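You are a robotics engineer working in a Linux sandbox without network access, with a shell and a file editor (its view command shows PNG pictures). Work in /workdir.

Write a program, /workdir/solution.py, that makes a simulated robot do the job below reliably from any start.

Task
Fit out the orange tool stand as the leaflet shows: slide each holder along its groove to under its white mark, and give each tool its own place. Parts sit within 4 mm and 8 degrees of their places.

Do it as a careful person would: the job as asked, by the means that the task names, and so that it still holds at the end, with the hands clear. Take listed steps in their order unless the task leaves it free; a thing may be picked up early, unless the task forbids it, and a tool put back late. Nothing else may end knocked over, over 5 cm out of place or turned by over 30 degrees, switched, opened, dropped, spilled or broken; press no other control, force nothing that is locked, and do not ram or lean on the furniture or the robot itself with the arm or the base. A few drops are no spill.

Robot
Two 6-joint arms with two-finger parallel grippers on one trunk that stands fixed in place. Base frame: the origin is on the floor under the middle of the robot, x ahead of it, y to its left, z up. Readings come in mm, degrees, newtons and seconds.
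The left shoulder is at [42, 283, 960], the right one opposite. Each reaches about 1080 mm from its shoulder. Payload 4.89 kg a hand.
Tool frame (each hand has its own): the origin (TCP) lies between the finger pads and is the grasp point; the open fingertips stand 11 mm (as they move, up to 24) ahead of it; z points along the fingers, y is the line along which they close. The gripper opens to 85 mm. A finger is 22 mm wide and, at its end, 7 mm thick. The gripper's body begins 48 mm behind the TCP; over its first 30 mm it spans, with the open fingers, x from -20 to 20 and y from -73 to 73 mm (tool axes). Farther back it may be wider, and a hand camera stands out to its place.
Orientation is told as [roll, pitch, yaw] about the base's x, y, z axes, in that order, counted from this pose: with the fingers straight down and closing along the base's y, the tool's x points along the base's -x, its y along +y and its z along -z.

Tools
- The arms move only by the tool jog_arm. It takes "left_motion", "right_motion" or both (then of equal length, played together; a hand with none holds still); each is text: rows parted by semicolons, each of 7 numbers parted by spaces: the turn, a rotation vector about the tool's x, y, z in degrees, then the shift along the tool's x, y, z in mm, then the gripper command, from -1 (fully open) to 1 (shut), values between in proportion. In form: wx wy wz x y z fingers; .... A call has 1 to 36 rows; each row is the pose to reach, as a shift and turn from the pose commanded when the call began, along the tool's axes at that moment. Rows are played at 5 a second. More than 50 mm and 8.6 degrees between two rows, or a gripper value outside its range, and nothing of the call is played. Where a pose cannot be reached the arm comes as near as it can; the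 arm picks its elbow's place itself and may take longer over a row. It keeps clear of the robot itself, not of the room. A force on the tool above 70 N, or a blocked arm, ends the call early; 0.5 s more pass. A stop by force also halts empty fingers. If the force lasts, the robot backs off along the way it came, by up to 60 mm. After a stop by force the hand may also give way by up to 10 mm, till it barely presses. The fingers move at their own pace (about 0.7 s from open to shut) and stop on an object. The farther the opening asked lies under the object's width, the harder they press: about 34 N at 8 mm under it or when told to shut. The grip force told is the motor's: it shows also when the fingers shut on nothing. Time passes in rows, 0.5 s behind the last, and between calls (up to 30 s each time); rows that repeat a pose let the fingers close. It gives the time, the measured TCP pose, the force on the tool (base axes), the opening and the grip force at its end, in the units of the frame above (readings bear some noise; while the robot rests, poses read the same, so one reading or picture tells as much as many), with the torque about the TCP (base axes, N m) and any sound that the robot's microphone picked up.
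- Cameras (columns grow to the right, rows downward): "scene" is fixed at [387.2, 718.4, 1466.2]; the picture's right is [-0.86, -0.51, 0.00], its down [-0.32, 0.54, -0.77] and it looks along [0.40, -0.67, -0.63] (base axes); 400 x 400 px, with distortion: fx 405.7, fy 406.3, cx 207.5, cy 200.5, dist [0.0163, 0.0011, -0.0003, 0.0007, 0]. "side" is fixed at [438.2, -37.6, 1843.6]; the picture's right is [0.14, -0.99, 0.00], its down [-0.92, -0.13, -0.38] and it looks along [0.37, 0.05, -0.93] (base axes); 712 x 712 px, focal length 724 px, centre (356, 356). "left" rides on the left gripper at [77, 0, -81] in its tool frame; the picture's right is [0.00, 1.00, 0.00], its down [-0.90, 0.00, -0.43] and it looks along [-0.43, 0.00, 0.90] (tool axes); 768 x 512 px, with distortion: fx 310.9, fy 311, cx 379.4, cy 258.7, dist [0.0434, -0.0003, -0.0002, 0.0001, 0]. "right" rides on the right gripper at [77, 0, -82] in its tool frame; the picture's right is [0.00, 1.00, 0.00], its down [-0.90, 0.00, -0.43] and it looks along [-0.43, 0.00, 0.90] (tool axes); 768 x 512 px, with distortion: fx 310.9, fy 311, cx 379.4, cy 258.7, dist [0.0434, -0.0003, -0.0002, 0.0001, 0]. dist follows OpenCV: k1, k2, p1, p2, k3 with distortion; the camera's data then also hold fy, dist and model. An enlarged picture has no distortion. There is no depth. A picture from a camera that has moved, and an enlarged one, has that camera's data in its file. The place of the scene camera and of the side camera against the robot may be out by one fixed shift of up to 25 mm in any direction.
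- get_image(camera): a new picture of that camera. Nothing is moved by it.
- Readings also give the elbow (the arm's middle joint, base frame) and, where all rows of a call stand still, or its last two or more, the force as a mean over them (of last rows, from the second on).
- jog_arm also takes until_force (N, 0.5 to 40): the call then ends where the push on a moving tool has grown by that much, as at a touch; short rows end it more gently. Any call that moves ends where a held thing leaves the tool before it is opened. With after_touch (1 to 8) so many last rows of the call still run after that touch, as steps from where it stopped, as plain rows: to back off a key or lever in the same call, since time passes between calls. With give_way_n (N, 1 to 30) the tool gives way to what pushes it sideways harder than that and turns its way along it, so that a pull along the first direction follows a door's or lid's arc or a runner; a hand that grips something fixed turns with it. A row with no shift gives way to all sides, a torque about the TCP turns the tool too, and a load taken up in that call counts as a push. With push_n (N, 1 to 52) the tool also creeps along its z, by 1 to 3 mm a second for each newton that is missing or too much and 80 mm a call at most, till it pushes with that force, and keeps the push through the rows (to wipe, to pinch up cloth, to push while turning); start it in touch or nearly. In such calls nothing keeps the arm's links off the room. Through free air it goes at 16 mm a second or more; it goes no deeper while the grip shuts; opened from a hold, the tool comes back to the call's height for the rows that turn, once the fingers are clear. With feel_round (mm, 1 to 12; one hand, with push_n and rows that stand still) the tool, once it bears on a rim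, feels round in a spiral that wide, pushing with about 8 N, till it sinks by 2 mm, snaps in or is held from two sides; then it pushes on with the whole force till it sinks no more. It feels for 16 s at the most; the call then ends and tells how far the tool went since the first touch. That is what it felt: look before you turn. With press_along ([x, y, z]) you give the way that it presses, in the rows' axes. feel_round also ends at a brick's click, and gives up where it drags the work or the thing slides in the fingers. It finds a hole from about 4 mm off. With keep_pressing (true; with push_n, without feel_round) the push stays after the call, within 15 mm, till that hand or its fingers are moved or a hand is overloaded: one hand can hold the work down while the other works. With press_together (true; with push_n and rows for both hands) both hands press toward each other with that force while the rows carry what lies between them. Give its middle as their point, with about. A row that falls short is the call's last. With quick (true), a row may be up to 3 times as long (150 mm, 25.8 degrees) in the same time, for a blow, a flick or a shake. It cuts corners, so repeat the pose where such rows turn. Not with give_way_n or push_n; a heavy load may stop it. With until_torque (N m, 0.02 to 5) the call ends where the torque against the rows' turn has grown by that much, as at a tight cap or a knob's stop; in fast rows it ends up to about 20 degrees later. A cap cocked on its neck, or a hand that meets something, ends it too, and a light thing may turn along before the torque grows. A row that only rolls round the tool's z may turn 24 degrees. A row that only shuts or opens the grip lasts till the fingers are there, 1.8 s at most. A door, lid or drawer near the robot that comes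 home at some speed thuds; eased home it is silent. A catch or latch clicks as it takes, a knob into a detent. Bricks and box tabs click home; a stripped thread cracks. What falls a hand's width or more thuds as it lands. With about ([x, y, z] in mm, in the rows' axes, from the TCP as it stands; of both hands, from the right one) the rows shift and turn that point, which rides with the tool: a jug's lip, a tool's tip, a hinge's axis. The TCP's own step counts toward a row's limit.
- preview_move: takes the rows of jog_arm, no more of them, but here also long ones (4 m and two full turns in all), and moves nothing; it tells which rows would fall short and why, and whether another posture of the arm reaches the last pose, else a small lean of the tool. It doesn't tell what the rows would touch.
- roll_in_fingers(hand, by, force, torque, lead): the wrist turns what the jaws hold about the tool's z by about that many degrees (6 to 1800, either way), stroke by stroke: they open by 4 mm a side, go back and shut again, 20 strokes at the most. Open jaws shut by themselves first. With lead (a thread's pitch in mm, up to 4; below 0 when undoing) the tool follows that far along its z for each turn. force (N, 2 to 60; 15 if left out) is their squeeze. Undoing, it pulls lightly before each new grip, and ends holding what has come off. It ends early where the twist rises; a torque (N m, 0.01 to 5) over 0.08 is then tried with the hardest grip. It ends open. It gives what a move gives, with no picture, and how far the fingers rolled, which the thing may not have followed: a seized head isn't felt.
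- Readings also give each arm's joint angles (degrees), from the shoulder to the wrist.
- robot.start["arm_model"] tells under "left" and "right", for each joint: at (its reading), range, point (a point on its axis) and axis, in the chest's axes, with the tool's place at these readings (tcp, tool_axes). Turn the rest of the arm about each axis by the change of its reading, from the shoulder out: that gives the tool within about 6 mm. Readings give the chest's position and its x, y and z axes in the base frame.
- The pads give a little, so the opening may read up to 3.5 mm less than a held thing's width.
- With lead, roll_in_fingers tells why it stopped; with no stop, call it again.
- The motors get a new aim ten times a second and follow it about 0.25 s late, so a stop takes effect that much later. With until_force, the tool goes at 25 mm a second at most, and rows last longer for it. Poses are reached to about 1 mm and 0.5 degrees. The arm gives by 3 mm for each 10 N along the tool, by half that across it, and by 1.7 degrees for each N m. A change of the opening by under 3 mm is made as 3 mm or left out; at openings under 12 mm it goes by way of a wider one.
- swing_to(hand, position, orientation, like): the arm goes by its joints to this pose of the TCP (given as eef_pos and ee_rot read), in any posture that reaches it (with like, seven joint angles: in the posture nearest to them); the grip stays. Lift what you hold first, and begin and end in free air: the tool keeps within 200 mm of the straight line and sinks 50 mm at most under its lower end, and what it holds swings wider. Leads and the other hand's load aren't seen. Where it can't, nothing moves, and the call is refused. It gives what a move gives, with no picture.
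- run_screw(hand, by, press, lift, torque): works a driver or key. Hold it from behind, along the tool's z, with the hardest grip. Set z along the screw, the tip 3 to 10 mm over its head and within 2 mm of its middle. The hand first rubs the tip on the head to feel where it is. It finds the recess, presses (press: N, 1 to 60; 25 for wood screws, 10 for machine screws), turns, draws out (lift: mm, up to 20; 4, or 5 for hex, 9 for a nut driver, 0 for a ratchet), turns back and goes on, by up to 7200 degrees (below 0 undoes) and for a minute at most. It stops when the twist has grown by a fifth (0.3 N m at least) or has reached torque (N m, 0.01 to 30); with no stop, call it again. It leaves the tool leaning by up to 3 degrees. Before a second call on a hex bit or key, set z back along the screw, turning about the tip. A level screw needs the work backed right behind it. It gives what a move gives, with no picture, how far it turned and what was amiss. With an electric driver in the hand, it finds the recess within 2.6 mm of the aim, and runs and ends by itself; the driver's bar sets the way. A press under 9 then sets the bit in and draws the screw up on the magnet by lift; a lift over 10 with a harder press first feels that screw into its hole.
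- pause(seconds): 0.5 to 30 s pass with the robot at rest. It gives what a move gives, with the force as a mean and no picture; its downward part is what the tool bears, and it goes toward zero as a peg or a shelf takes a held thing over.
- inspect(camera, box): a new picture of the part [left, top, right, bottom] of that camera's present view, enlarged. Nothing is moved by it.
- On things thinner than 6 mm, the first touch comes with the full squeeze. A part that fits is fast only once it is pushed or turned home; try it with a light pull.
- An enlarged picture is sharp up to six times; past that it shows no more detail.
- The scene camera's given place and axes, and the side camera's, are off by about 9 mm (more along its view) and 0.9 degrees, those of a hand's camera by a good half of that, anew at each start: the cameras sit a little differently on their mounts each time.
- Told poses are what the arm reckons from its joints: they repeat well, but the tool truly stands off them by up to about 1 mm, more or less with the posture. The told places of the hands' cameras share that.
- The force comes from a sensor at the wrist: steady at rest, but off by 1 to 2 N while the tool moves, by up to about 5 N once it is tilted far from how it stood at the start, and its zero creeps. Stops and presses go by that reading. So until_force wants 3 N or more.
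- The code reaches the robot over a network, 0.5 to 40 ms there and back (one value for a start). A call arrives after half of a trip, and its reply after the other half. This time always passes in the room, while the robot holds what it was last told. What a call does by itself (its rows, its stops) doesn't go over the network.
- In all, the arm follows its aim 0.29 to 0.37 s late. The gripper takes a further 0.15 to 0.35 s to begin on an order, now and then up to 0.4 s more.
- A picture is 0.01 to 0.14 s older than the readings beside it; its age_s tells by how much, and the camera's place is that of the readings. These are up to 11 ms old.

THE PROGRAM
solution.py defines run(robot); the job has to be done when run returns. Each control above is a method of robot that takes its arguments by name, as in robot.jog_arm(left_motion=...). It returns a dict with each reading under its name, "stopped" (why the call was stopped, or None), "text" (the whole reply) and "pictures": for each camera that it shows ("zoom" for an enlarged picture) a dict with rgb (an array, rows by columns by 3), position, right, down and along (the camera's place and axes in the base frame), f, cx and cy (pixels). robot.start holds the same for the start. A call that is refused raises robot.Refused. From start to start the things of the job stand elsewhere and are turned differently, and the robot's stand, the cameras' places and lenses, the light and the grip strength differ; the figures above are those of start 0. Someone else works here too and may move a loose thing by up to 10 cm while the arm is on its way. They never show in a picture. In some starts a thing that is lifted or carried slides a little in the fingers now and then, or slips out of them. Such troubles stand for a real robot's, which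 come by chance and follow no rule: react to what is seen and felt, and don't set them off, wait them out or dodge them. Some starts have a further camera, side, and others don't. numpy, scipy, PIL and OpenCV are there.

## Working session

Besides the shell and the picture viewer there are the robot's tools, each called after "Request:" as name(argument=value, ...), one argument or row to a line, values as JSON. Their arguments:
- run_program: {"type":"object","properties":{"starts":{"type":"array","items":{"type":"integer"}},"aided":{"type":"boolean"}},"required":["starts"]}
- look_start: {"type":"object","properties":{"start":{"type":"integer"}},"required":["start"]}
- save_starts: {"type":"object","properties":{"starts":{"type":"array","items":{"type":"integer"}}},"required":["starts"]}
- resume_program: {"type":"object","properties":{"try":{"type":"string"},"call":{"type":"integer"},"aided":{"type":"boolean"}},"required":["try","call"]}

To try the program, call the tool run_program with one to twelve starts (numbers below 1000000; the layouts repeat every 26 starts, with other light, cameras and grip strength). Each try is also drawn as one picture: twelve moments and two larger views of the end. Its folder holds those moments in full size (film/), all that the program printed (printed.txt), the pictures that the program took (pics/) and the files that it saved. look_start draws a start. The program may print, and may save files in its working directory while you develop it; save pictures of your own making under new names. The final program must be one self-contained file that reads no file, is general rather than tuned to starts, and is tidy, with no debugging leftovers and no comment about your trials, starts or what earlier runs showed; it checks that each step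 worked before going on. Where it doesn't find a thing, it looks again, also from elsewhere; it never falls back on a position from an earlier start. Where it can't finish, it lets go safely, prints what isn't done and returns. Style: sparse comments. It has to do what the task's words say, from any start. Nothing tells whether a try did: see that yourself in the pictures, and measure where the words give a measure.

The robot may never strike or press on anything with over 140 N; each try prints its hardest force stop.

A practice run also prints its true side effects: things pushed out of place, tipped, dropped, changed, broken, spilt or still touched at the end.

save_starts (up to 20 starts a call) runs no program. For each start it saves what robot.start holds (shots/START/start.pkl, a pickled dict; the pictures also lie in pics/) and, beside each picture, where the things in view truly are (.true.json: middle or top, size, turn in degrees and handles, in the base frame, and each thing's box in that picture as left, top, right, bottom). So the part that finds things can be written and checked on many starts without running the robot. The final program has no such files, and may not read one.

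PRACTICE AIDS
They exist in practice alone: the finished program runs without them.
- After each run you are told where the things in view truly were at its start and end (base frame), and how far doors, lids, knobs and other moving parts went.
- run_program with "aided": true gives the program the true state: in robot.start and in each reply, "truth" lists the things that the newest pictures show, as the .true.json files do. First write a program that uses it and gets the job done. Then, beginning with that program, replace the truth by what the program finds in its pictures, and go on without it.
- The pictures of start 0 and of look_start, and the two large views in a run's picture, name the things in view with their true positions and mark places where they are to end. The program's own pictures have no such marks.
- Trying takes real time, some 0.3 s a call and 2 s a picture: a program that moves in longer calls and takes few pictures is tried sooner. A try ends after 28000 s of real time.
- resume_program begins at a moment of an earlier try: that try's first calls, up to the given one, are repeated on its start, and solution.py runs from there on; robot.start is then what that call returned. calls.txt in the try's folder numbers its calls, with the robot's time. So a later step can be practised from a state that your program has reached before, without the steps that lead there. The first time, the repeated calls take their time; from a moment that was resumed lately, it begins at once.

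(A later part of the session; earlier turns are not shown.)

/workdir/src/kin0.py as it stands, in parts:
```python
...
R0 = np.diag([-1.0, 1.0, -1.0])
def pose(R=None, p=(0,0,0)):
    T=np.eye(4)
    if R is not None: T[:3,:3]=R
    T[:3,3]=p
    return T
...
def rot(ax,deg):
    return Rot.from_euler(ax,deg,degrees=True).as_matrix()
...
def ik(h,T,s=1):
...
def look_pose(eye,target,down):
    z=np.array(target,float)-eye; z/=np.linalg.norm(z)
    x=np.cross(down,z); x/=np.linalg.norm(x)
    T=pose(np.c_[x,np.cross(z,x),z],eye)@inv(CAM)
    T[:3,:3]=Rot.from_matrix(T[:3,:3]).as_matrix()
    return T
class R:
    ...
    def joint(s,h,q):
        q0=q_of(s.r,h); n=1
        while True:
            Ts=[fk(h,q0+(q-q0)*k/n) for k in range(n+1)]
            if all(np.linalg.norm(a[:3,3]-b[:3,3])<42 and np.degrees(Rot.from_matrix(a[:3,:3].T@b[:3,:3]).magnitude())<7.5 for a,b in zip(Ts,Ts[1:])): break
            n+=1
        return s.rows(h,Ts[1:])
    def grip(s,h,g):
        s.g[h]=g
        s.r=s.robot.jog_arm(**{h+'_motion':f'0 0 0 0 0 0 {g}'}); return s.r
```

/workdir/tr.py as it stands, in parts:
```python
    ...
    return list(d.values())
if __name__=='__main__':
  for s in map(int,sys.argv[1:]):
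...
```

```bash
cd /workdir; cat > /tmp/ex.py <<'EOF'
def run(robot):
    r=R(robot)
    n=[0]
    def shot(h,boxes):
        for b in boxes:
            if b is None: robot.get_image(camera=h)
            else: robot.inspect(camera=h,box=b)
    def zb(z,c=(379,259)): return [c[0]-384/z,c[1]-256/z,c[0]+384/z,c[1]+256/z]
    def go(h,eye,tgt,down,boxes=()):
        T=look_pose(np.array(eye,float),tgt,down)
        q=ik(h,T)
        print(h,eye,np.round(T[:3,3]),q if q is None else np.round(q))
        if q is None: return
        r.joint(h,q)
        shot(h,boxes)
    def tool(h,p,yaw):
        r.joint(h,ik(h,pose(rot('z',yaw)@R0,p)))
    tool('left',[560,200,1050],0)
    go('right',[560,-200,1150],[560,200,1150],[0,0,1],[zb(1.5)])
    tool('left',[560,200,1050],90); shot('right',[zb(1.5)])
    r.grip('left',1); shot('right',[zb(1.5)])
    shot('left',[None])
    r.grip('left',0); shot('right',[zb(1.5)])
    shot('left',[None])
    r.grip('left',-1)
    tool('left',[560,400,1150],0)
    go('right',[750,-480,1100],[890,-230,920],[0,0,1],[])
    go('right',[880,-450,1000],[895,-230,940],[-1,0,1],[None,zb(4)])
    go('right',[880,-450,960],[895,-230,860],[-1,0,1],[zb(4)])
    go('right',[750,-480,1100],[890,-230,920],[0,0,1],[])
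    go('right',[600,-400,950],[702,-225,766],[1,0,1],[None,zb(4)])
    go('right',[560,-100,930],[702,-225,766],[1,0,1],[zb(4)])
    go('right',[690,-225,1000],[702,-225,766],[1,0,0],[zb(4)])
    go('right',[650,-190,900],[663,14,763],[0,0,1],[zb(4)])
    go('right',[480,0,900],[663,14,763],[0,0,1],[zb(4)])
    go('right',[640,0,1000],[663,14,763],[1,0,0],[zb(4)])
    tool('right',[560,-300,1150],0)
    go('left',[630,400,1000],[638,399,766],[1,0,0],[None,zb(3)])
    go('left',[740,350,1000],[761,350,766],[1,0,0],[zb(3)])
    go('left',[450,400,900],[638,399,766],[0,0,1],[zb(3)])
    go('left',[520,250,880],[685,251,780],[0,0,1],[zb(3)])
    go('left',[580,470,900],[770,451,777],[0,0,1],[zb(4)])
    go('left',[740,400,950],[904,299,779],[0,0,1],[zb(4)])
EOF
cat src/kin0.py /tmp/ex.py > solution.py
cat > t1.py <<'EOF'
import re,sys
sys.path.insert(0,'src')
from kin0 import *
for m in re.finditer(r"go\('(\w+)',(\[.*?\]),(\[.*?\]),(\[.*?\])",open('/tmp/ex.py').read()):
    h=m[1]; eye,tgt,down=[eval(m[i]) for i in (2,3,4)]
    T=look_pose(np.array(eye,float),tgt,down); q=ik(h,T); print(h,eye,np.round(T[:3,3]),np.round(T[:3,2],2),q if q is None else np.round(q))
EOF
python3 t1.py
```

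```text
right [560, -200, 1150] [ 560.  -94. 1185.] [-0.    0.9  -0.43] [ -3.   2. 101.  96.  26. -97.]
right [750, -480, 1100] [ 803. -385. 1073.] [ 0.26  0.47 -0.84] [-18.  26.  75. 108.  58. -77.]
right [880, -450, 1000] [ 862. -340.  995.] [ 0.36  0.77 -0.52] [ -19.   39.   80.  128.   32. -133.]
right [880, -450, 960] [ 861. -342.  937.] [ 0.37  0.68 -0.63] [ -18.   41.   82.  136.   40. -135.]
right [750, -480, 1100] [ 803. -385. 1073.] [ 0.26  0.47 -0.84] [-18.  26.  75. 108.  58. -77.]
right [600, -400, 950] [ 668. -327.  899.] [-0.01  0.52 -0.86] [-16.  24. 100. 115.  60. -46.]
right [560, -100, 930] [ 646. -154.  884.] [ 0.19 -0.44 -0.88] [ 23.  31.  94. 126. 119.  41.]
right [690, -225, 1000] [ 730. -225.  896.] [-0.38  0.   -0.92] [ 5. 46. 59. 82. 88.  4.]
right [650, -190, 900] [657. -83. 870.] [ 0.03  0.51 -0.86] [  8.  31. 100. 138.  60. -77.]
right [480, 0, 900] [586.   8. 864.] [ 0.47  0.04 -0.88] [ 32.  31. 107. 162. 103.  25.]
right [640, 0, 1000] [685.   6. 898.] [-0.34  0.06 -0.94] [21. 50. 51. 83. 80. 19.]
left [630, 400, 1000] [668. 400. 895.] [-0.4  -0.   -0.92] [-9. 34. 79. 90. 93. -9.]
left [740, 350, 1000] [784. 350. 897.] [-0.35  0.   -0.94] [-5. 49. 52. 81. 92. -4.]
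left [450, 400, 900] [557. 399. 867.] [ 0.49 -0.   -0.87] [-18.  11. 141. 180.  81. -16.]
left [520, 250, 880] [629. 251. 855.] [ 0.55  0.   -0.84] [  5.  25. 127. 185.  93.   4.]
left [580, 470, 900] [688. 459. 872.] [ 0.52 -0.05 -0.85] [-21.  24. 121. 174.  76. -23.]
left [740, 400, 950] [827. 346. 905.] [ 0.33 -0.2  -0.92] [ -9.  36.  87. 140.  75. -39.]
```

Request:
run_program(
  starts=[0],
)

```text
start 0: the program ran to its end; ended at 58 s after 47 calls; force stops 0; side effects: none; picture: runs/005_start0/film.png
truly, at the start (base frame, mm): beech tool rack middle [761.0, 350.0, 766.0], turned -112.0 degrees; walnut centre rack middle [638.0, 399.0, 766.0], turned 64.0 degrees; slatwall peg middle [663.0, 14.0, 763.0], turned -104.0 degrees; slatwall peg middle [796.0, -136.0, 763.0], turned -85.0 degrees; black slatwall pocket middle [702.0, -225.0, 766.0], turned -130.0 degrees; red bradawl middle [812.0, -36.0, 751.0], turned -111.0 degrees; green scriber middle [733.0, 207.0, 751.0], turned -90.0 degrees; blue file middle [739.0, 140.0, 751.0], turned -95.0 degrees; silver cone centre middle [685.0, 251.0, 780.0], turned 176.0 degrees; black cup centre middle [904.0, 299.0, 779.0], turned 125.0 degrees; gold ring centre middle [770.0, 451.0, 777.0], turned 123.0 degrees; small sanding disc middle [783.0, -365.0, 795.0], turned -90.0 degrees; yellow tape roll middle [656.0, -357.0, 752.0], turned 137.0 degrees; small cork block middle [842.0, -244.0, 754.0], turned 3.0 degrees
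truly, at the end (base frame, mm): beech tool rack middle [761.0, 350.0, 766.0], turned -112.0 degrees; walnut centre rack middle [638.0, 399.0, 766.0], turned 64.0 degrees; slatwall peg middle [663.0, 14.0, 763.0], turned -104.0 degrees; slatwall peg middle [796.0, -136.0, 763.0], turned -85.0 degrees; black slatwall pocket middle [702.0, -225.0, 766.0], turned -130.0 degrees; red bradawl middle [812.0, -36.0, 751.0], turned -111.0 degrees; green scriber middle [733.0, 207.0, 751.0], turned -90.0 degrees; blue file middle [739.0, 140.0, 751.0], turned -95.0 degrees; silver cone centre middle [685.0, 251.0, 780.0], turned 176.0 degrees; black cup centre middle [904.0, 299.0, 779.0], turned 125.0 degrees; gold ring centre middle [770.0, 451.0, 777.0], turned 123.0 degrees; small sanding disc middle [783.0, -365.0, 795.0], turned -90.0 degrees; yellow tape roll middle [656.0, -357.0, 752.0], turned 137.0 degrees; small cork block middle [842.0, -244.0, 754.0], turned 3.0 degrees; star knob bolt middle [898.0, 505.0, 810.0], turned -90.0 degrees; walnut segment middle [718.0, 514.0, 751.0], turned -91.0 degrees
right [560, -200, 1150] [ 560.  -94. 1185.] [ -3.   2. 101.  96.  26. -97.]
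right [750, -480, 1100] [ 803. -385. 1073.] [-18.  26.  75. 108.  58. -77.]
right [880, -450, 1000] [ 862. -340.  995.] [ -19.   39.   80.  128.   32. -133.]
right [880, -450, 960] [ 861. -342.  937.] [ -18.   41.   82.  136.   40. -135.]
right [750, -480, 1100] [ 803. -385. 1073.] [-18.  26.  75. 108.  58. -77.]
right [600, -400, 950] [ 668. -327.  899.] [-16.  24. 100. 115.  60. -46.]
right [560, -100, 930] [ 646. -154.  884.] [ 23.  31.  94. 126. 119.  41.]
right [690, -225, 1000] [ 730. -225.  896.] [ 5. 46. 59. 82. 88.  4.]
right [650, -190, 900] [657. -83. 870.] [  8.  31. 100. 138.  60. -77.]
right [480, 0, 900] [586.   8. 864.] [ 32.  31. 107. 162. 103.  25.]
right [640, 0, 1000] [685.   6. 898.] [21. 50. 51. 83. 80. 19.]
left [630, 400, 1000] [668. 400. 895.] [-9. 34. 79. 90. 93. -9.]
left [740, 350, 1000] [784. 350. 897.] [-5. 49. 52. 81. 92. -4.]
left [450, 400, 900] [557. 399. 867.] [-18.  11. 141. 180.  81. -16.]
left [520, 250, 880] [629. 251. 855.] [  5.  25. 127. 185.  93.   4.]
left [580, 470, 900] [688. 459. 872.] [-21.  24. 121. 174.  76. -23.]
left [740, 400, 950] [827. 346. 905.] [ -9.  36.  87. 140.  75. -39.]
```

```bash
cd /workdir; ls runs/005_start0/pics/*.png | xargs -n1 basename | tr '\n' ' '; cat > mont.py <<'EOF'
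import sys,cv2,numpy as np,os
def mont(files,out,cols=2,scale=1.0,flip=False,gamma=1.0):
    ims=[]
    for f in files:
        im=cv2.imread(f) if isinstance(f,str) else f
        if flip: im=im[::-1,::-1].copy()
        if gamma!=1: im=(255*(im/255.)**gamma).astype(np.uint8)
        if scale!=1: im=cv2.resize(im,None,fx=scale,fy=scale,interpolation=cv2.INTER_AREA)
        if isinstance(f,str): cv2.putText(im,os.path.basename(f),(5,15),0,0.5,(255,255,0),1)
        ims.append(im)
    h=max(i.shape[0] for i in ims);w=max(i.shape[1] for i in ims)
    rows=(len(ims)+cols-1)//cols
    M=np.zeros((rows*h,cols*w,3),np.uint8)
    for k,im in enumerate(ims): M[k//cols*h:k//cols*h+im.shape[0],k%cols*w:k%cols*w+im.shape[1]]=im
    cv2.imwrite(out,M)
if __name__=='__main__':
    import argparse,glob
    a=argparse.ArgumentParser();a.add_argument('run');a.add_argument('n',nargs='+');a.add_argument('-c',type=int,default=2);a.add_argument('-s',type=float,default=1);a.add_argument('-f',action='store_true');a.add_argument('-g',type=float,default=1);a.add_argument('-o',default='/tmp/m.png')
    a=a.parse_args()
    mont([glob.glob(f'/workdir/runs/{a.run}*/pics/{int(n):03d}_*.png')[0] for n in a.n],a.o,a.c,a.s,a.f,a.g)
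EOF
```

```text
000_left.png 000_right.png 000_scene.png 000_side.png 004_zoom.png 006_zoom.png 009_zoom.png 010_left.png 012_zoom.png 013_left.png 020_right.png 021_zoom.png 023_zoom.png 027_right.png 028_zoom.png 030_zoom.png 033_zoom.png 035_zoom.png 038_zoom.png 040_zoom.png 044_left.png 045_zoom.png 047_zoom.png 050_zoom.png 052_zoom.png 054_zoom.png 057_zoom.png 
```

```bash
cd /workdir; python3 mont.py 005 4 6 9 10 -f -g 0.6 -o /tmp/m1.png; python3 mont.py 005 21 23 28 30 -f -g 0.6 -o /tmp/m2.png
```

```text
(no output)
```

View /tmp/m1.png

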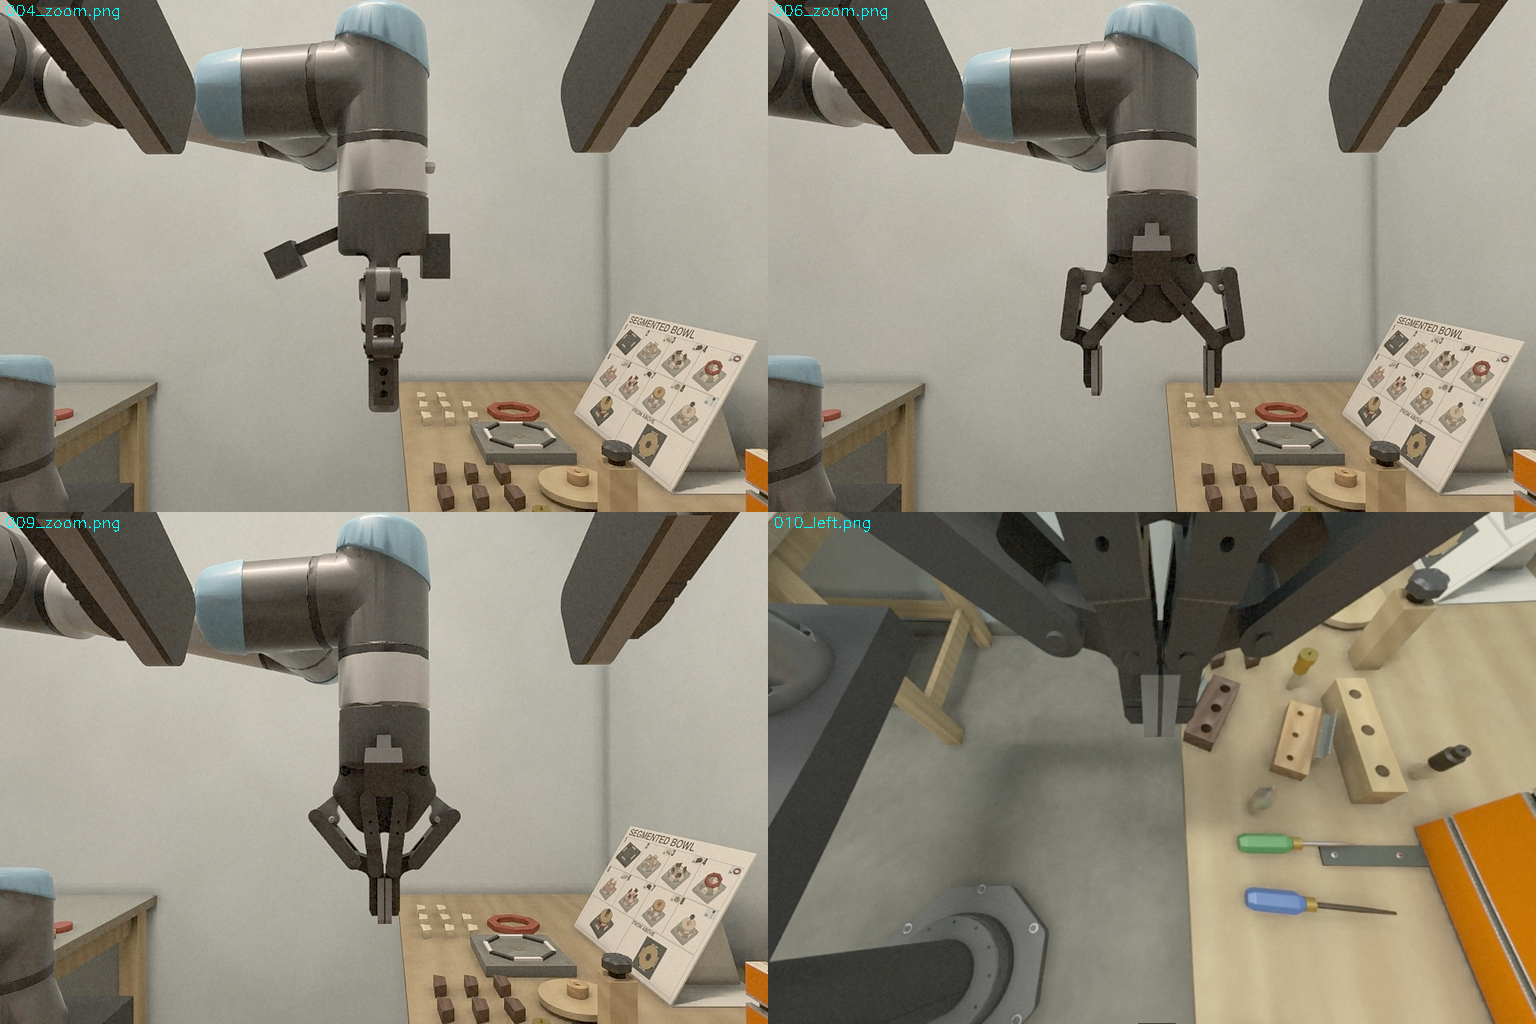

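View /tmp/m2.png

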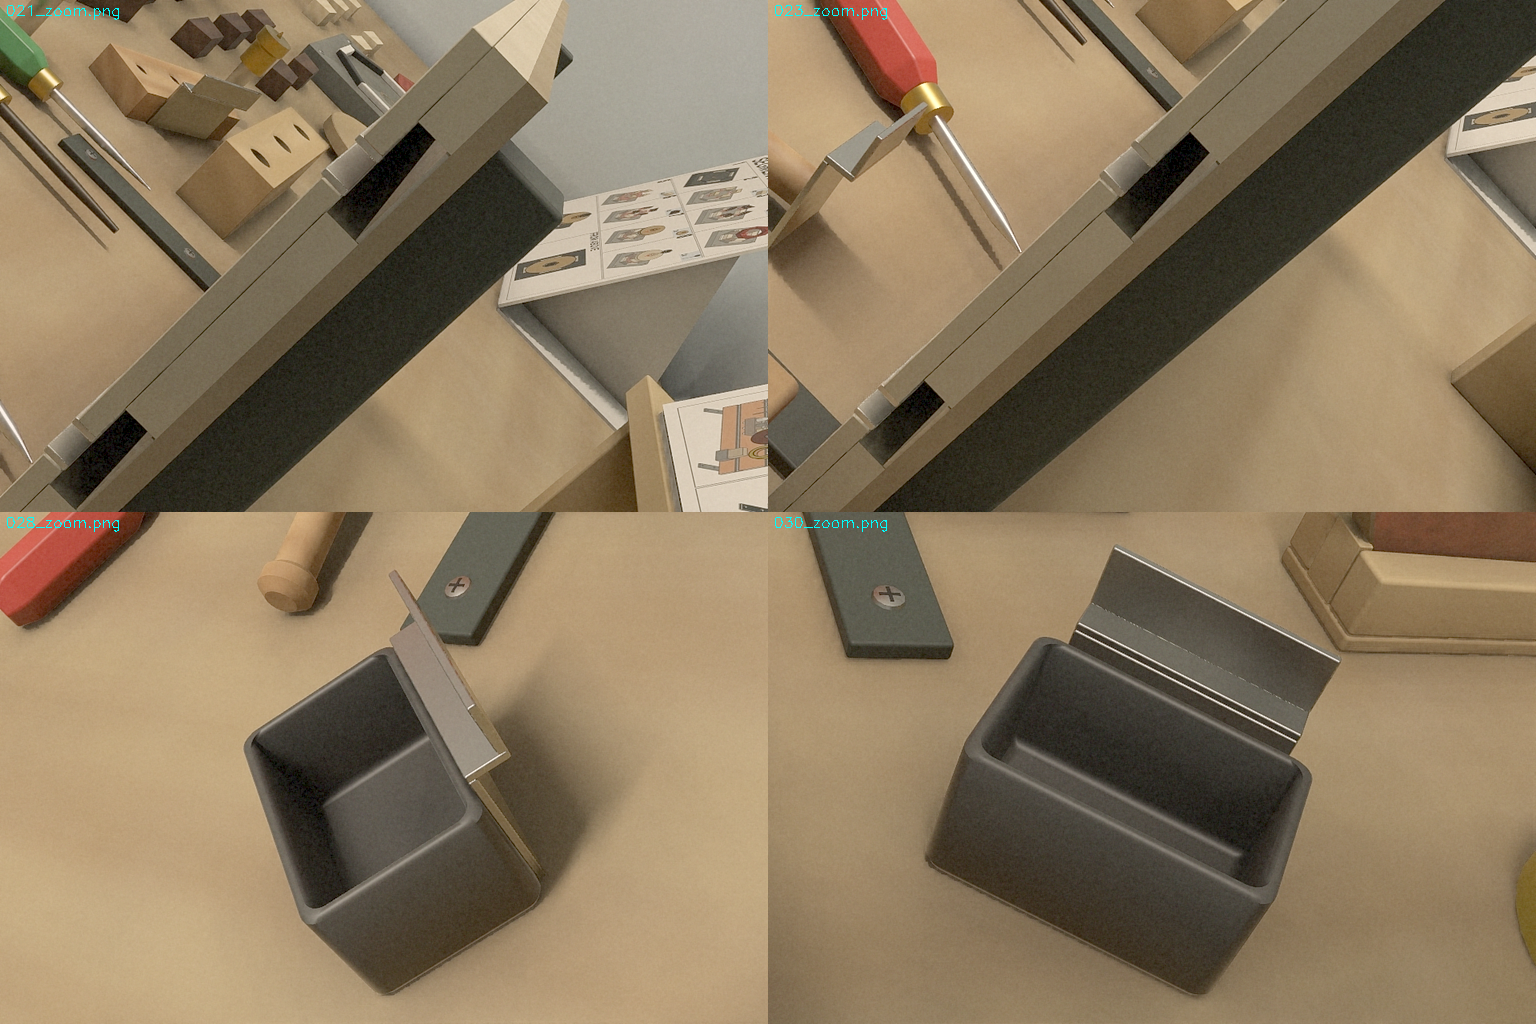

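```bash
cd /workdir; python3 mont.py 005 35 40 45 47 -f -g 0.7 -o /tmp/m1.png; python3 mont.py 005 50 52 54 57 -f -g 0.7 -o /tmp/m2.png
```

```text
(no output)
```

View /tmp/m1.png

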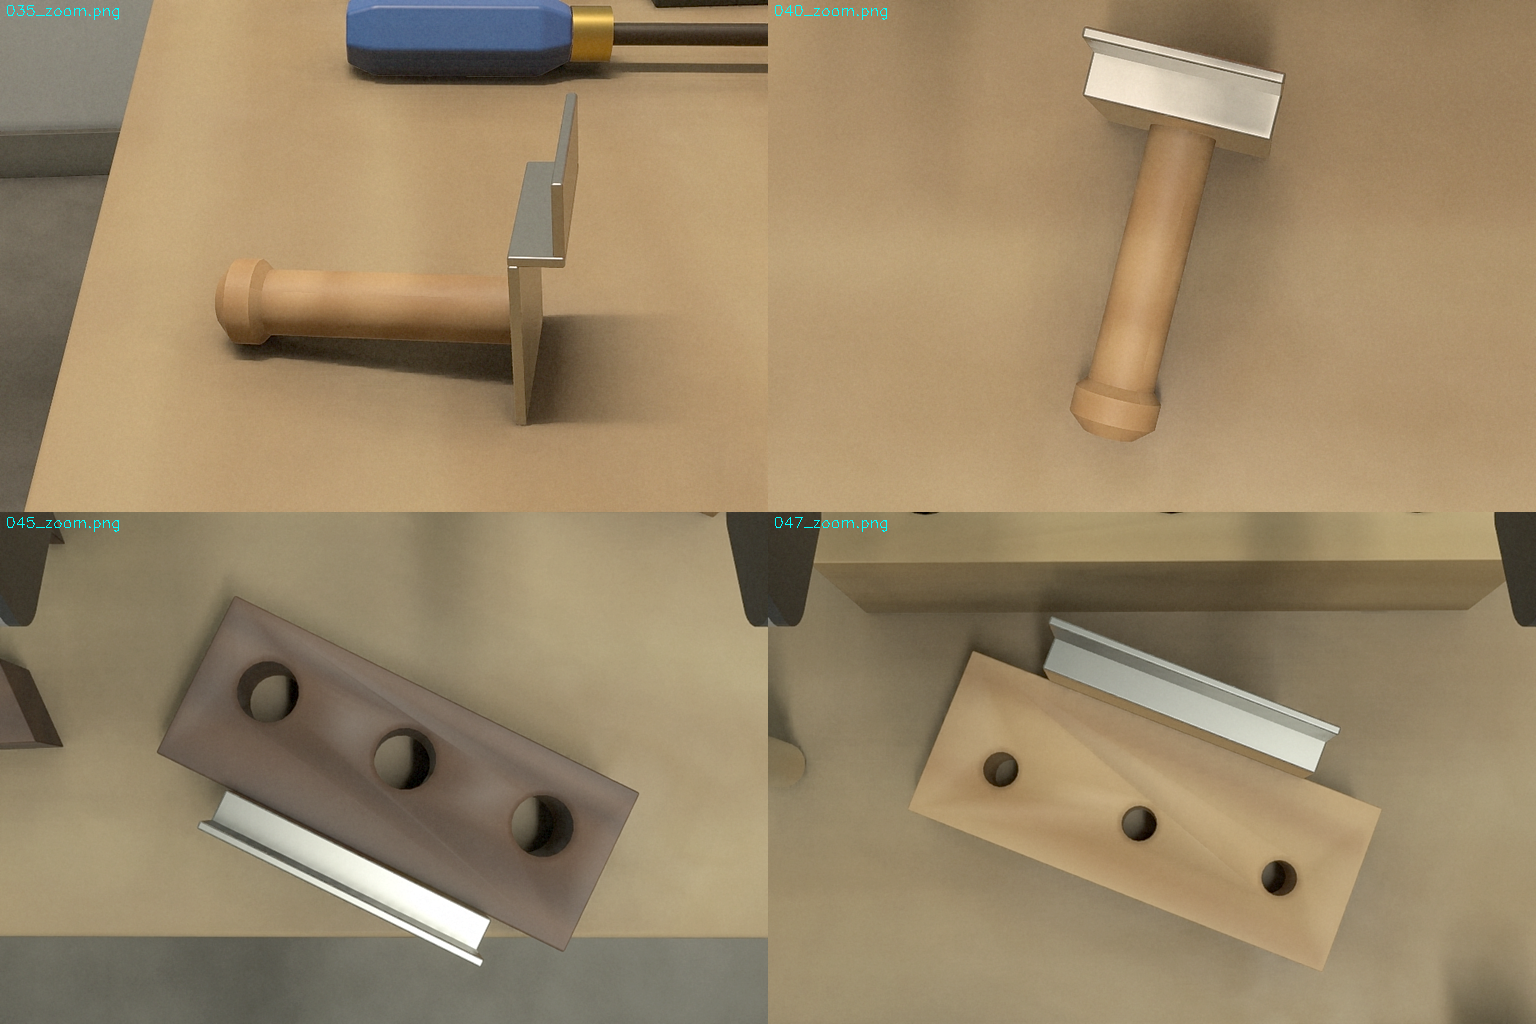

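View /tmp/m2.png

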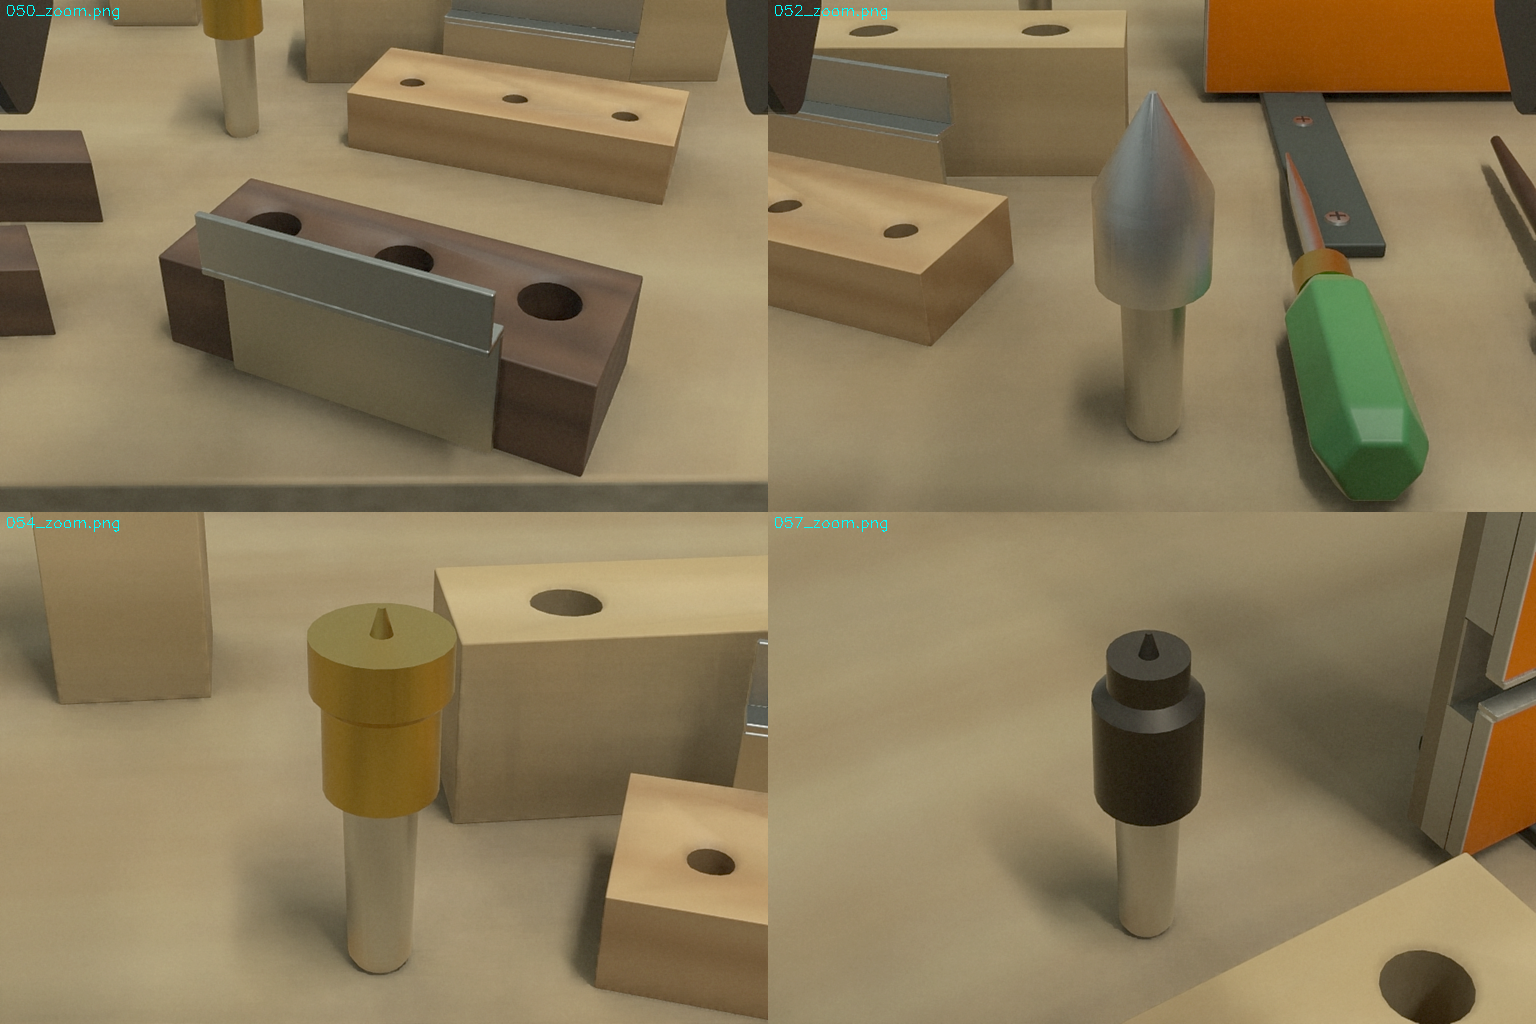

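```bash
cd /workdir; cat > /tmp/ex.py <<'EOF'
import time
def run(robot):
    r=R(robot)
    t0=time.time(); print('start',t0)
    def shot(h,boxes):
        for b in boxes:
            t=time.time()
            if b is None: robot.get_image(camera=h)
            else: robot.inspect(camera=h,box=b)
            print('  pic',robot._n,round(time.time()-t,2))
    def zb(z,c=(379,259)): return [c[0]-384/z,c[1]-256/z,c[0]+384/z,c[1]+256/z]
    def go(h,eye,tgt,down,boxes=()):
        T=look_pose(np.array(eye,float),tgt,down)
        q=ik(h,T)
        print(h,eye,tgt)
        if q is None: print('none'); return
        r.joint(h,q)
        shot(h,boxes)
    def tool(h,p,yaw):
        r.joint(h,ik(h,pose(rot('z',yaw)@R0,p)))
    F=[0,0,768,512]
    tool('left',[560,450,1150],0)
    go('right',[560,-50,1050],[890,0,820],[0,0,1],[F,None])
    go('right',[680,-150,1000],[890,-130,860],[0,0,1],[F])
    go('right',[660,-450,1050],[890,-130,830],[0,0,1],[F,zb(2)])
    go('right',[700,-300,1100],[890,-130,830],[0,1,0.3],[F])
    go('right',[700,-100,1100],[850,-130,830],[0,-1,0.3],[F])
    go('right',[700,-300,1100],[783,-365,795],[1,0,0],[zb(3)])
    go('right',[560,-330,930],[783,-365,795],[0,0,1],[zb(3)])
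    go('right',[600,-530,950],[720,-365,780],[0,0,1],[zb(2)])
    go('right',[760,-560,950],[783,-330,780],[0,0,1],[zb(2.5)])
    go('right',[890,-480,1000],[900,-230,900],[-0.5,0,1],[zb(2)])
    go('right',[700,-280,1000],[842,-244,754],[0,0,1],[zb(4)])
    go('right',[700,-36,1000],[812,-36,751],[1,0,0],[zb(3)])
    go('right',[700,-200,950],[812,-36,751],[0,0,1],[zb(3)])
    go('right',[780,-50,1130],[1200,-50,1020],[0,0,1],[F,zb(2)])
    tool('right',[560,-400,1150],0)
    go('left',[560,50,1050],[890,0,820],[0,0,1],[F])
    go('left',[680,150,1000],[890,130,860],[0,0,1],[F])
    go('left',[660,450,1050],[890,130,830],[0,0,1],[F,zb(2)])
    go('left',[700,300,1100],[890,130,830],[0,-1,0.3],[F])
    go('left',[700,100,1100],[850,130,830],[0,1,0.3],[F])
    go('left',[680,170,1020],[736,170,751],[1,0,0],[zb(2.5)])
    go('left',[660,0,950],[736,170,751],[0,0,1],[zb(2.5)])
    go('left',[700,450,1150],[800,520,751],[1,0,0],[F])
    go('left',[560,650,1000],[800,450,751],[0,0,1],[F])
    go('left',[890,480,1020],[900,230,900],[-0.5,0,1],[zb(2),F])
    go('left',[900,480,1120],[1050,100,800],[-0.5,0,1],[F])
    print('end',time.time()-t0,r.r['t'])
EOF
cat src/kin0.py /tmp/ex.py > solution.py; python3 t1.py
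```

```text
right [560, -50, 1050] [ 666.  -34. 1018.] [ 0.49  0.07 -0.87] [ 24.  22.  95. 146.  98.  14.]
right [680, -150, 1000] [ 787. -140.  970.] [ 0.51  0.05 -0.86] [ 12.  31.  89. 151.  94.   6.]
right [660, -450, 1050] [ 724. -361. 1029.] [ 0.34  0.47 -0.82] [-19.  16.  99. 126.  56. -69.]
right [700, -300, 1100] [ 750. -221. 1039.] [ 0.51  0.04 -0.86] [  6.  19.  96. 146.  91. -77.]
right [700, -100, 1100] [ 754. -144. 1013.] [ 0.4   0.34 -0.85] [  6.  24.  92. 144.  73.  87.]
right [700, -300, 1100] [ 761. -320. 1008.] [-0.18 -0.2  -0.96] [  1.  38.  58.  84. 102.   3.]
right [560, -330, 930] [ 668. -347.  905.] [ 0.55 -0.09 -0.83] [ -5.  19. 123. 176.  92.   3.]
right [600, -530, 950] [ 661. -446.  909.] [ 0.25  0.34 -0.91] [-25.  18. 111. 134.  66. -78.]
right [760, -560, 950] [ 771. -454.  915.] [ 0.05  0.47 -0.88] [ -23.   35.   79.  106.   63. -109.]
right [890, -480, 1000] [ 878. -369.  989.] [ 0.23  0.69 -0.69] [ -19.   42.   66.  108.   43. -128.]
right [700, -280, 1000] [ 782. -259.  926.] [ 0.09  0.02 -1.  ] [  2.  35.  78. 118.  89. -12.]
right [700, -36, 1000] [775. -36. 917.] [-0.02  0.   -1.  ] [ 19.  49.  52. 100.  90.  19.]
right [700, -200, 950] [ 756. -118.  899.] [ 0.19  0.28 -0.94] [  9.  35.  86. 135.  76. -45.]
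right [780, -50, 1130] [ 892.  -50. 1137.] [ 0.76  0.   -0.64] [ 19.  41.  58. 147. 105.  13.]
left [560, 50, 1050] [ 666.   34. 1018.] [ 0.49 -0.07 -0.87] [ 24.  22.  95. 146.  98.  14.]
left [680, 150, 1000] [787. 140. 970.] [ 0.51 -0.05 -0.86] [ 12.  31.  89. 151.  94.   6.]
left [660, 450, 1050] [ 724.  361. 1029.] [ 0.34 -0.47 -0.82] [-19.  16.  99. 126.  56. -69.]
left [700, 300, 1100] [ 750.  221. 1039.] [ 0.51 -0.04 -0.86] [  6.  19.  96. 146.  91. -77.]
left [700, 100, 1100] [ 754.  144. 1013.] [ 0.4  -0.34 -0.85] [  6.  24.  92. 144.  73.  87.]
left [680, 170, 1020] [736. 170. 923.] [-0.24  0.   -0.97] [ 9. 42. 62. 90. 88.  9.]
left [660, 0, 950] [700.  89. 896.] [ 0.12  0.28 -0.95] [ 22.  38.  77. 116. 108.  88.]
left [700, 450, 1150] [ 759.  466. 1057.] [-0.2   0.17 -0.96] [-11.  35.  55.  80. 102.  -9.]
left [560, 650, 1000] [640. 583. 961.] [ 0.34 -0.28 -0.9 ] [-39.  13. 108. 127.  65. -78.]
left [890, 480, 1020] [ 877.  371. 1001.] [ 0.24 -0.64 -0.73] [ -18.   41.   65.  108.   47. -127.]
left [900, 480, 1120] [ 919.  379. 1077.] [ 0.41 -0.37 -0.84] [ -14.   39.   58.  117.   63. -105.]
```

Request:
run_program(
  starts=[0,26],
)

```text
start 0: the program ran to its end; ended at 74 s after 57 calls; force stops 0; side effects: none; picture: runs/006_start0/film.png
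truly, at the start (base frame, mm): beech tool rack middle [761.0, 350.0, 766.0], turned -112.0 degrees; walnut centre rack middle [638.0, 399.0, 766.0], turned 64.0 degrees; slatwall peg middle [663.0, 14.0, 763.0], turned -104.0 degrees; slatwall peg middle [796.0, -136.0, 763.0], turned -85.0 degrees; black slatwall pocket middle [702.0, -225.0, 766.0], turned -130.0 degrees; red bradawl middle [812.0, -36.0, 751.0], turned -111.0 degrees; green scriber middle [733.0, 207.0, 751.0], turned -90.0 degrees; blue file middle [739.0, 140.0, 751.0], turned -95.0 degrees; silver cone centre middle [685.0, 251.0, 780.0], turned 176.0 degrees; black cup centre middle [904.0, 299.0, 779.0], turned 125.0 degrees; gold ring centre middle [770.0, 451.0, 777.0], turned 123.0 degrees; small sanding disc middle [783.0, -365.0, 795.0], turned -90.0 degrees; yellow tape roll middle [656.0, -357.0, 752.0], turned 137.0 degrees; small cork block middle [842.0, -244.0, 754.0], turned 3.0 degrees
truly, at the end (base frame, mm): beech tool rack middle [761.0, 350.0, 766.0], turned -112.0 degrees; walnut centre rack middle [638.0, 399.0, 766.0], turned 64.0 degrees; slatwall peg middle [663.0, 14.0, 763.0], turned -104.0 degrees; slatwall peg middle [796.0, -136.0, 763.0], turned -85.0 degrees; black slatwall pocket middle [702.0, -225.0, 766.0], turned -130.0 degrees; red bradawl middle [812.0, -36.0, 751.0], turned -111.0 degrees; green scriber middle [733.0, 207.0, 751.0], turned -90.0 degrees; blue file middle [739.0, 140.0, 751.0], turned -95.0 degrees; silver cone centre middle [685.0, 251.0, 780.0], turned 176.0 degrees; black cup centre middle [904.0, 299.0, 779.0], turned 125.0 degrees; gold ring centre middle [770.0, 451.0, 777.0], turned 123.0 degrees; small sanding disc middle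 [783.0, -365.0, 795.0], turned -90.0 degrees; yellow tape roll middle [656.0, -357.0, 752.0], turned 137.0 degrees; small cork block middle [842.0, -244.0, 754.0], turned 3.0 degrees; star knob bolt middle [898.0, 505.0, 810.0], turned -90.0 degrees; walnut segment middle [718.0, 514.0, 751.0], turned -91.0 degrees
start 1798307153.6515195
right [560, -50, 1050] [890, 0, 820]
  pic 4 1.27
  pic 5 0.94
right [680, -150, 1000] [890, -130, 860]
  pic 7 1.4
right [660, -450, 1050] [890, -130, 830]
  pic 9 1.13
  pic 10 0.88
right [700, -300, 1100] [890, -130, 830]
  pic 12 1.2
right [700, -100, 1100] [850, -130, 830]
  pic 14 1.31
right [700, -300, 1100] [783, -365, 795]
  pic 16 1.21
right [560, -330, 930] [783, -365, 795]
  pic 18 1.45
right [600, -530, 950] [720, -365, 780]
  pic 20 1.1
right [760, -560, 950] [783, -330, 780]
  pic 22 1.26
right [890, -480, 1000] [900, -230, 900]
  pic 24 1.39
right [700, -280, 1000] [842, -244, 754]
  pic 26 0.95
right [700, -36, 1000] [812, -36, 751]
  pic 28 1.51
right [700, -200, 950] [812, -36, 751]
  pic 30 1.15
right [780, -50, 1130] [1200, -50, 1020]
  pic 32 1.4
  pic 33 0.82
left [560, 50, 1050] [890, 0, 820]
  pic 36 1.49
left [680, 150, 1000] [890, 130, 860]
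  pic 38 1.17
left [660, 450, 1050] [890, 130, 830]
  pic 40 1.4
  pic 41 0.97
left [700, 300, 1100] [890, 130, 830]
  pic 43 1.46
left [700, 100, 1100] [850, 130, 830]
  pic 45 1.41
left [680, 170, 1020] [736, 170, 751]
  pic 47 0.98
left [660, 0, 950] [736, 170, 751]
  pic 49 1.35
left [700, 450, 1150] [800, 520, 751]
  pic 51 1.19
left [560, 650, 1000] [800, 450, 751]
  pic 53 1.44
left [890, 480, 1020] [900, 230, 900]
  pic 55 1.37
  pic 56 1.58
left [900, 480, 1120] [1050, 100, 800]
  pic 58 1.1
end 94.10304260253906 73.5

start 26: the program ran to its end; ended at 70 s after 57 calls; force stops 0; side effects: none; picture: runs/006_start26/film.png
truly, at the start (base frame, mm): beech tool rack middle [761.0, 350.0, 766.0], turned -112.0 degrees; walnut centre rack middle [638.0, 398.0, 766.0], turned 64.0 degrees; slatwall peg middle [663.0, 13.0, 763.0], turned -105.0 degrees; slatwall peg middle [796.0, -136.0, 763.0], turned -85.0 degrees; black slatwall pocket middle [702.0, -225.0, 766.0], turned -130.0 degrees; red bradawl middle [812.0, -36.0, 751.0], turned -111.0 degrees; green scriber middle [733.0, 206.0, 751.0], turned -90.0 degrees; blue file middle [739.0, 140.0, 751.0], turned -95.0 degrees; silver cone centre middle [685.0, 251.0, 780.0], turned 176.0 degrees; black cup centre middle [904.0, 298.0, 779.0], turned 125.0 degrees; gold ring centre middle [770.0, 451.0, 777.0], turned 123.0 degrees; small sanding disc middle [783.0, -365.0, 795.0], turned -90.0 degrees; yellow tape roll middle [656.0, -357.0, 752.0], turned 137.0 degrees; small cork block middle [842.0, -245.0, 754.0], turned 3.0 degrees
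truly, at the end (base frame, mm): beech tool rack middle [761.0, 350.0, 766.0], turned -112.0 degrees; walnut centre rack middle [638.0, 398.0, 766.0], turned 64.0 degrees; slatwall peg middle [663.0, 13.0, 763.0], turned -105.0 degrees; slatwall peg middle [796.0, -136.0, 763.0], turned -85.0 degrees; black slatwall pocket middle [702.0, -225.0, 766.0], turned -130.0 degrees; red bradawl middle [812.0, -36.0, 751.0], turned -111.0 degrees; green scriber middle [733.0, 206.0, 751.0], turned -90.0 degrees; blue file middle [739.0, 140.0, 751.0], turned -95.0 degrees; silver cone centre middle [685.0, 251.0, 780.0], turned 176.0 degrees; black cup centre middle [904.0, 298.0, 779.0], turned 125.0 degrees; gold ring centre middle [770.0, 451.0, 777.0], turned 123.0 degrees; small sanding disc middle [783.0, -365.0, 795.0], turned -90.0 degrees; yellow tape roll middle [656.0, -357.0, 752.0], turned 137.0 degrees; small cork block middle [842.0, -245.0, 754.0], turned 3.0 degrees; star knob bolt middle [898.0, 505.0, 810.0], turned -90.0 degrees; walnut segment middle [718.0, 514.0, 751.0], turned -91.0 degrees
start 1798307153.836354
right [560, -50, 1050] [890, 0, 820]
  pic 4 1.21
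  pic 5 1.0
right [680, -150, 1000] [890, -130, 860]
  pic 7 1.37
right [660, -450, 1050] [890, -130, 830]
  pic 9 1.05
  pic 10 0.92
right [700, -300, 1100] [890, -130, 830]
  pic 12 1.04
right [700, -100, 1100] [850, -130, 830]
  pic 14 1.36
right [700, -300, 1100] [783, -365, 795]
  pic 16 1.07
right [560, -330, 930] [783, -365, 795]
  pic 18 1.33
right [600, -530, 950] [720, -365, 780]
  pic 20 1.52
right [760, -560, 950] [783, -330, 780]
  pic 22 1.07
right [890, -480, 1000] [900, -230, 900]
  pic 24 1.33
right [700, -280, 1000] [842, -244, 754]
  pic 26 0.95
right [700, -36, 1000] [812, -36, 751]
  pic 28 1.15
right [700, -200, 950] [812, -36, 751]
  pic 30 1.14
right [780, -50, 1130] [1200, -50, 1020]
  pic 32 1.35
  pic 33 0.81
left [560, 50, 1050] [890, 0, 820]
  pic 36 1.47
left [680, 150, 1000] [890, 130, 860]
  pic 38 1.15
left [660, 450, 1050] [890, 130, 830]
  pic 40 1.31
  pic 41 0.88
left [700, 300, 1100] [890, 130, 830]
  pic 43 1.39
left [700, 100, 1100] [850, 130, 830]
  pic 45 1.37
left [680, 170, 1020] [736, 170, 751]
  pic 47 1.06
left [660, 0, 950] [736, 170, 751]
  pic 49 1.21
left [700, 450, 1150] [800, 520, 751]
  pic 51 1.15
left [560, 650, 1000] [800, 450, 751]
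  pic 53 1.41
left [890, 480, 1020] [900, 230, 900]
  pic 55 1.21
  pic 56 1.81
left [900, 480, 1120] [1050, 100, 800]
  pic 58 1.08
end 88.50772428512573 70.2
```

```bash
cd /workdir; python3 mont.py 006_start0 4 9 20 22 47 51 -f -g 0.8 -o /tmp/m1.png; cat runs/006_start0/pics/004*.json runs/006_start0/pics/005*.json
```

```text
{"position": [559.2, -51.3, 1050.0], "right": [-0.1469, 0.9891, -0.0003], "down": [0.5668, 0.0844, 0.8195], "along": [0.8107, 0.1203, -0.573], "f": 310.9, "cx": 379.4, "cy": 258.7, "fy": 311.0, "dist": [0.0434, -0.0003, -0.0002, 0.0001, 0], "model": "radial", "age_s": 0.026}Traceback (most recent call last):
  File "/workdir/mont.py", line 20, in <module>
    mont([glob.glob(f'/workdir/runs/{a.run}*/pics/{int(n):03d}_*.png')[0] for n in a.n],a.o,a.c,a.s,a.f,a.g)
          ~~~~~~~~~~~~~~~~~~~~~~~~~~~~~~~~~~~~~~~~~~~~~~~~~~~~~~~~~~~~^^^
IndexError: list index out of range
cat: 'runs/006_start0/pics/005*.json': No such file or directory
```

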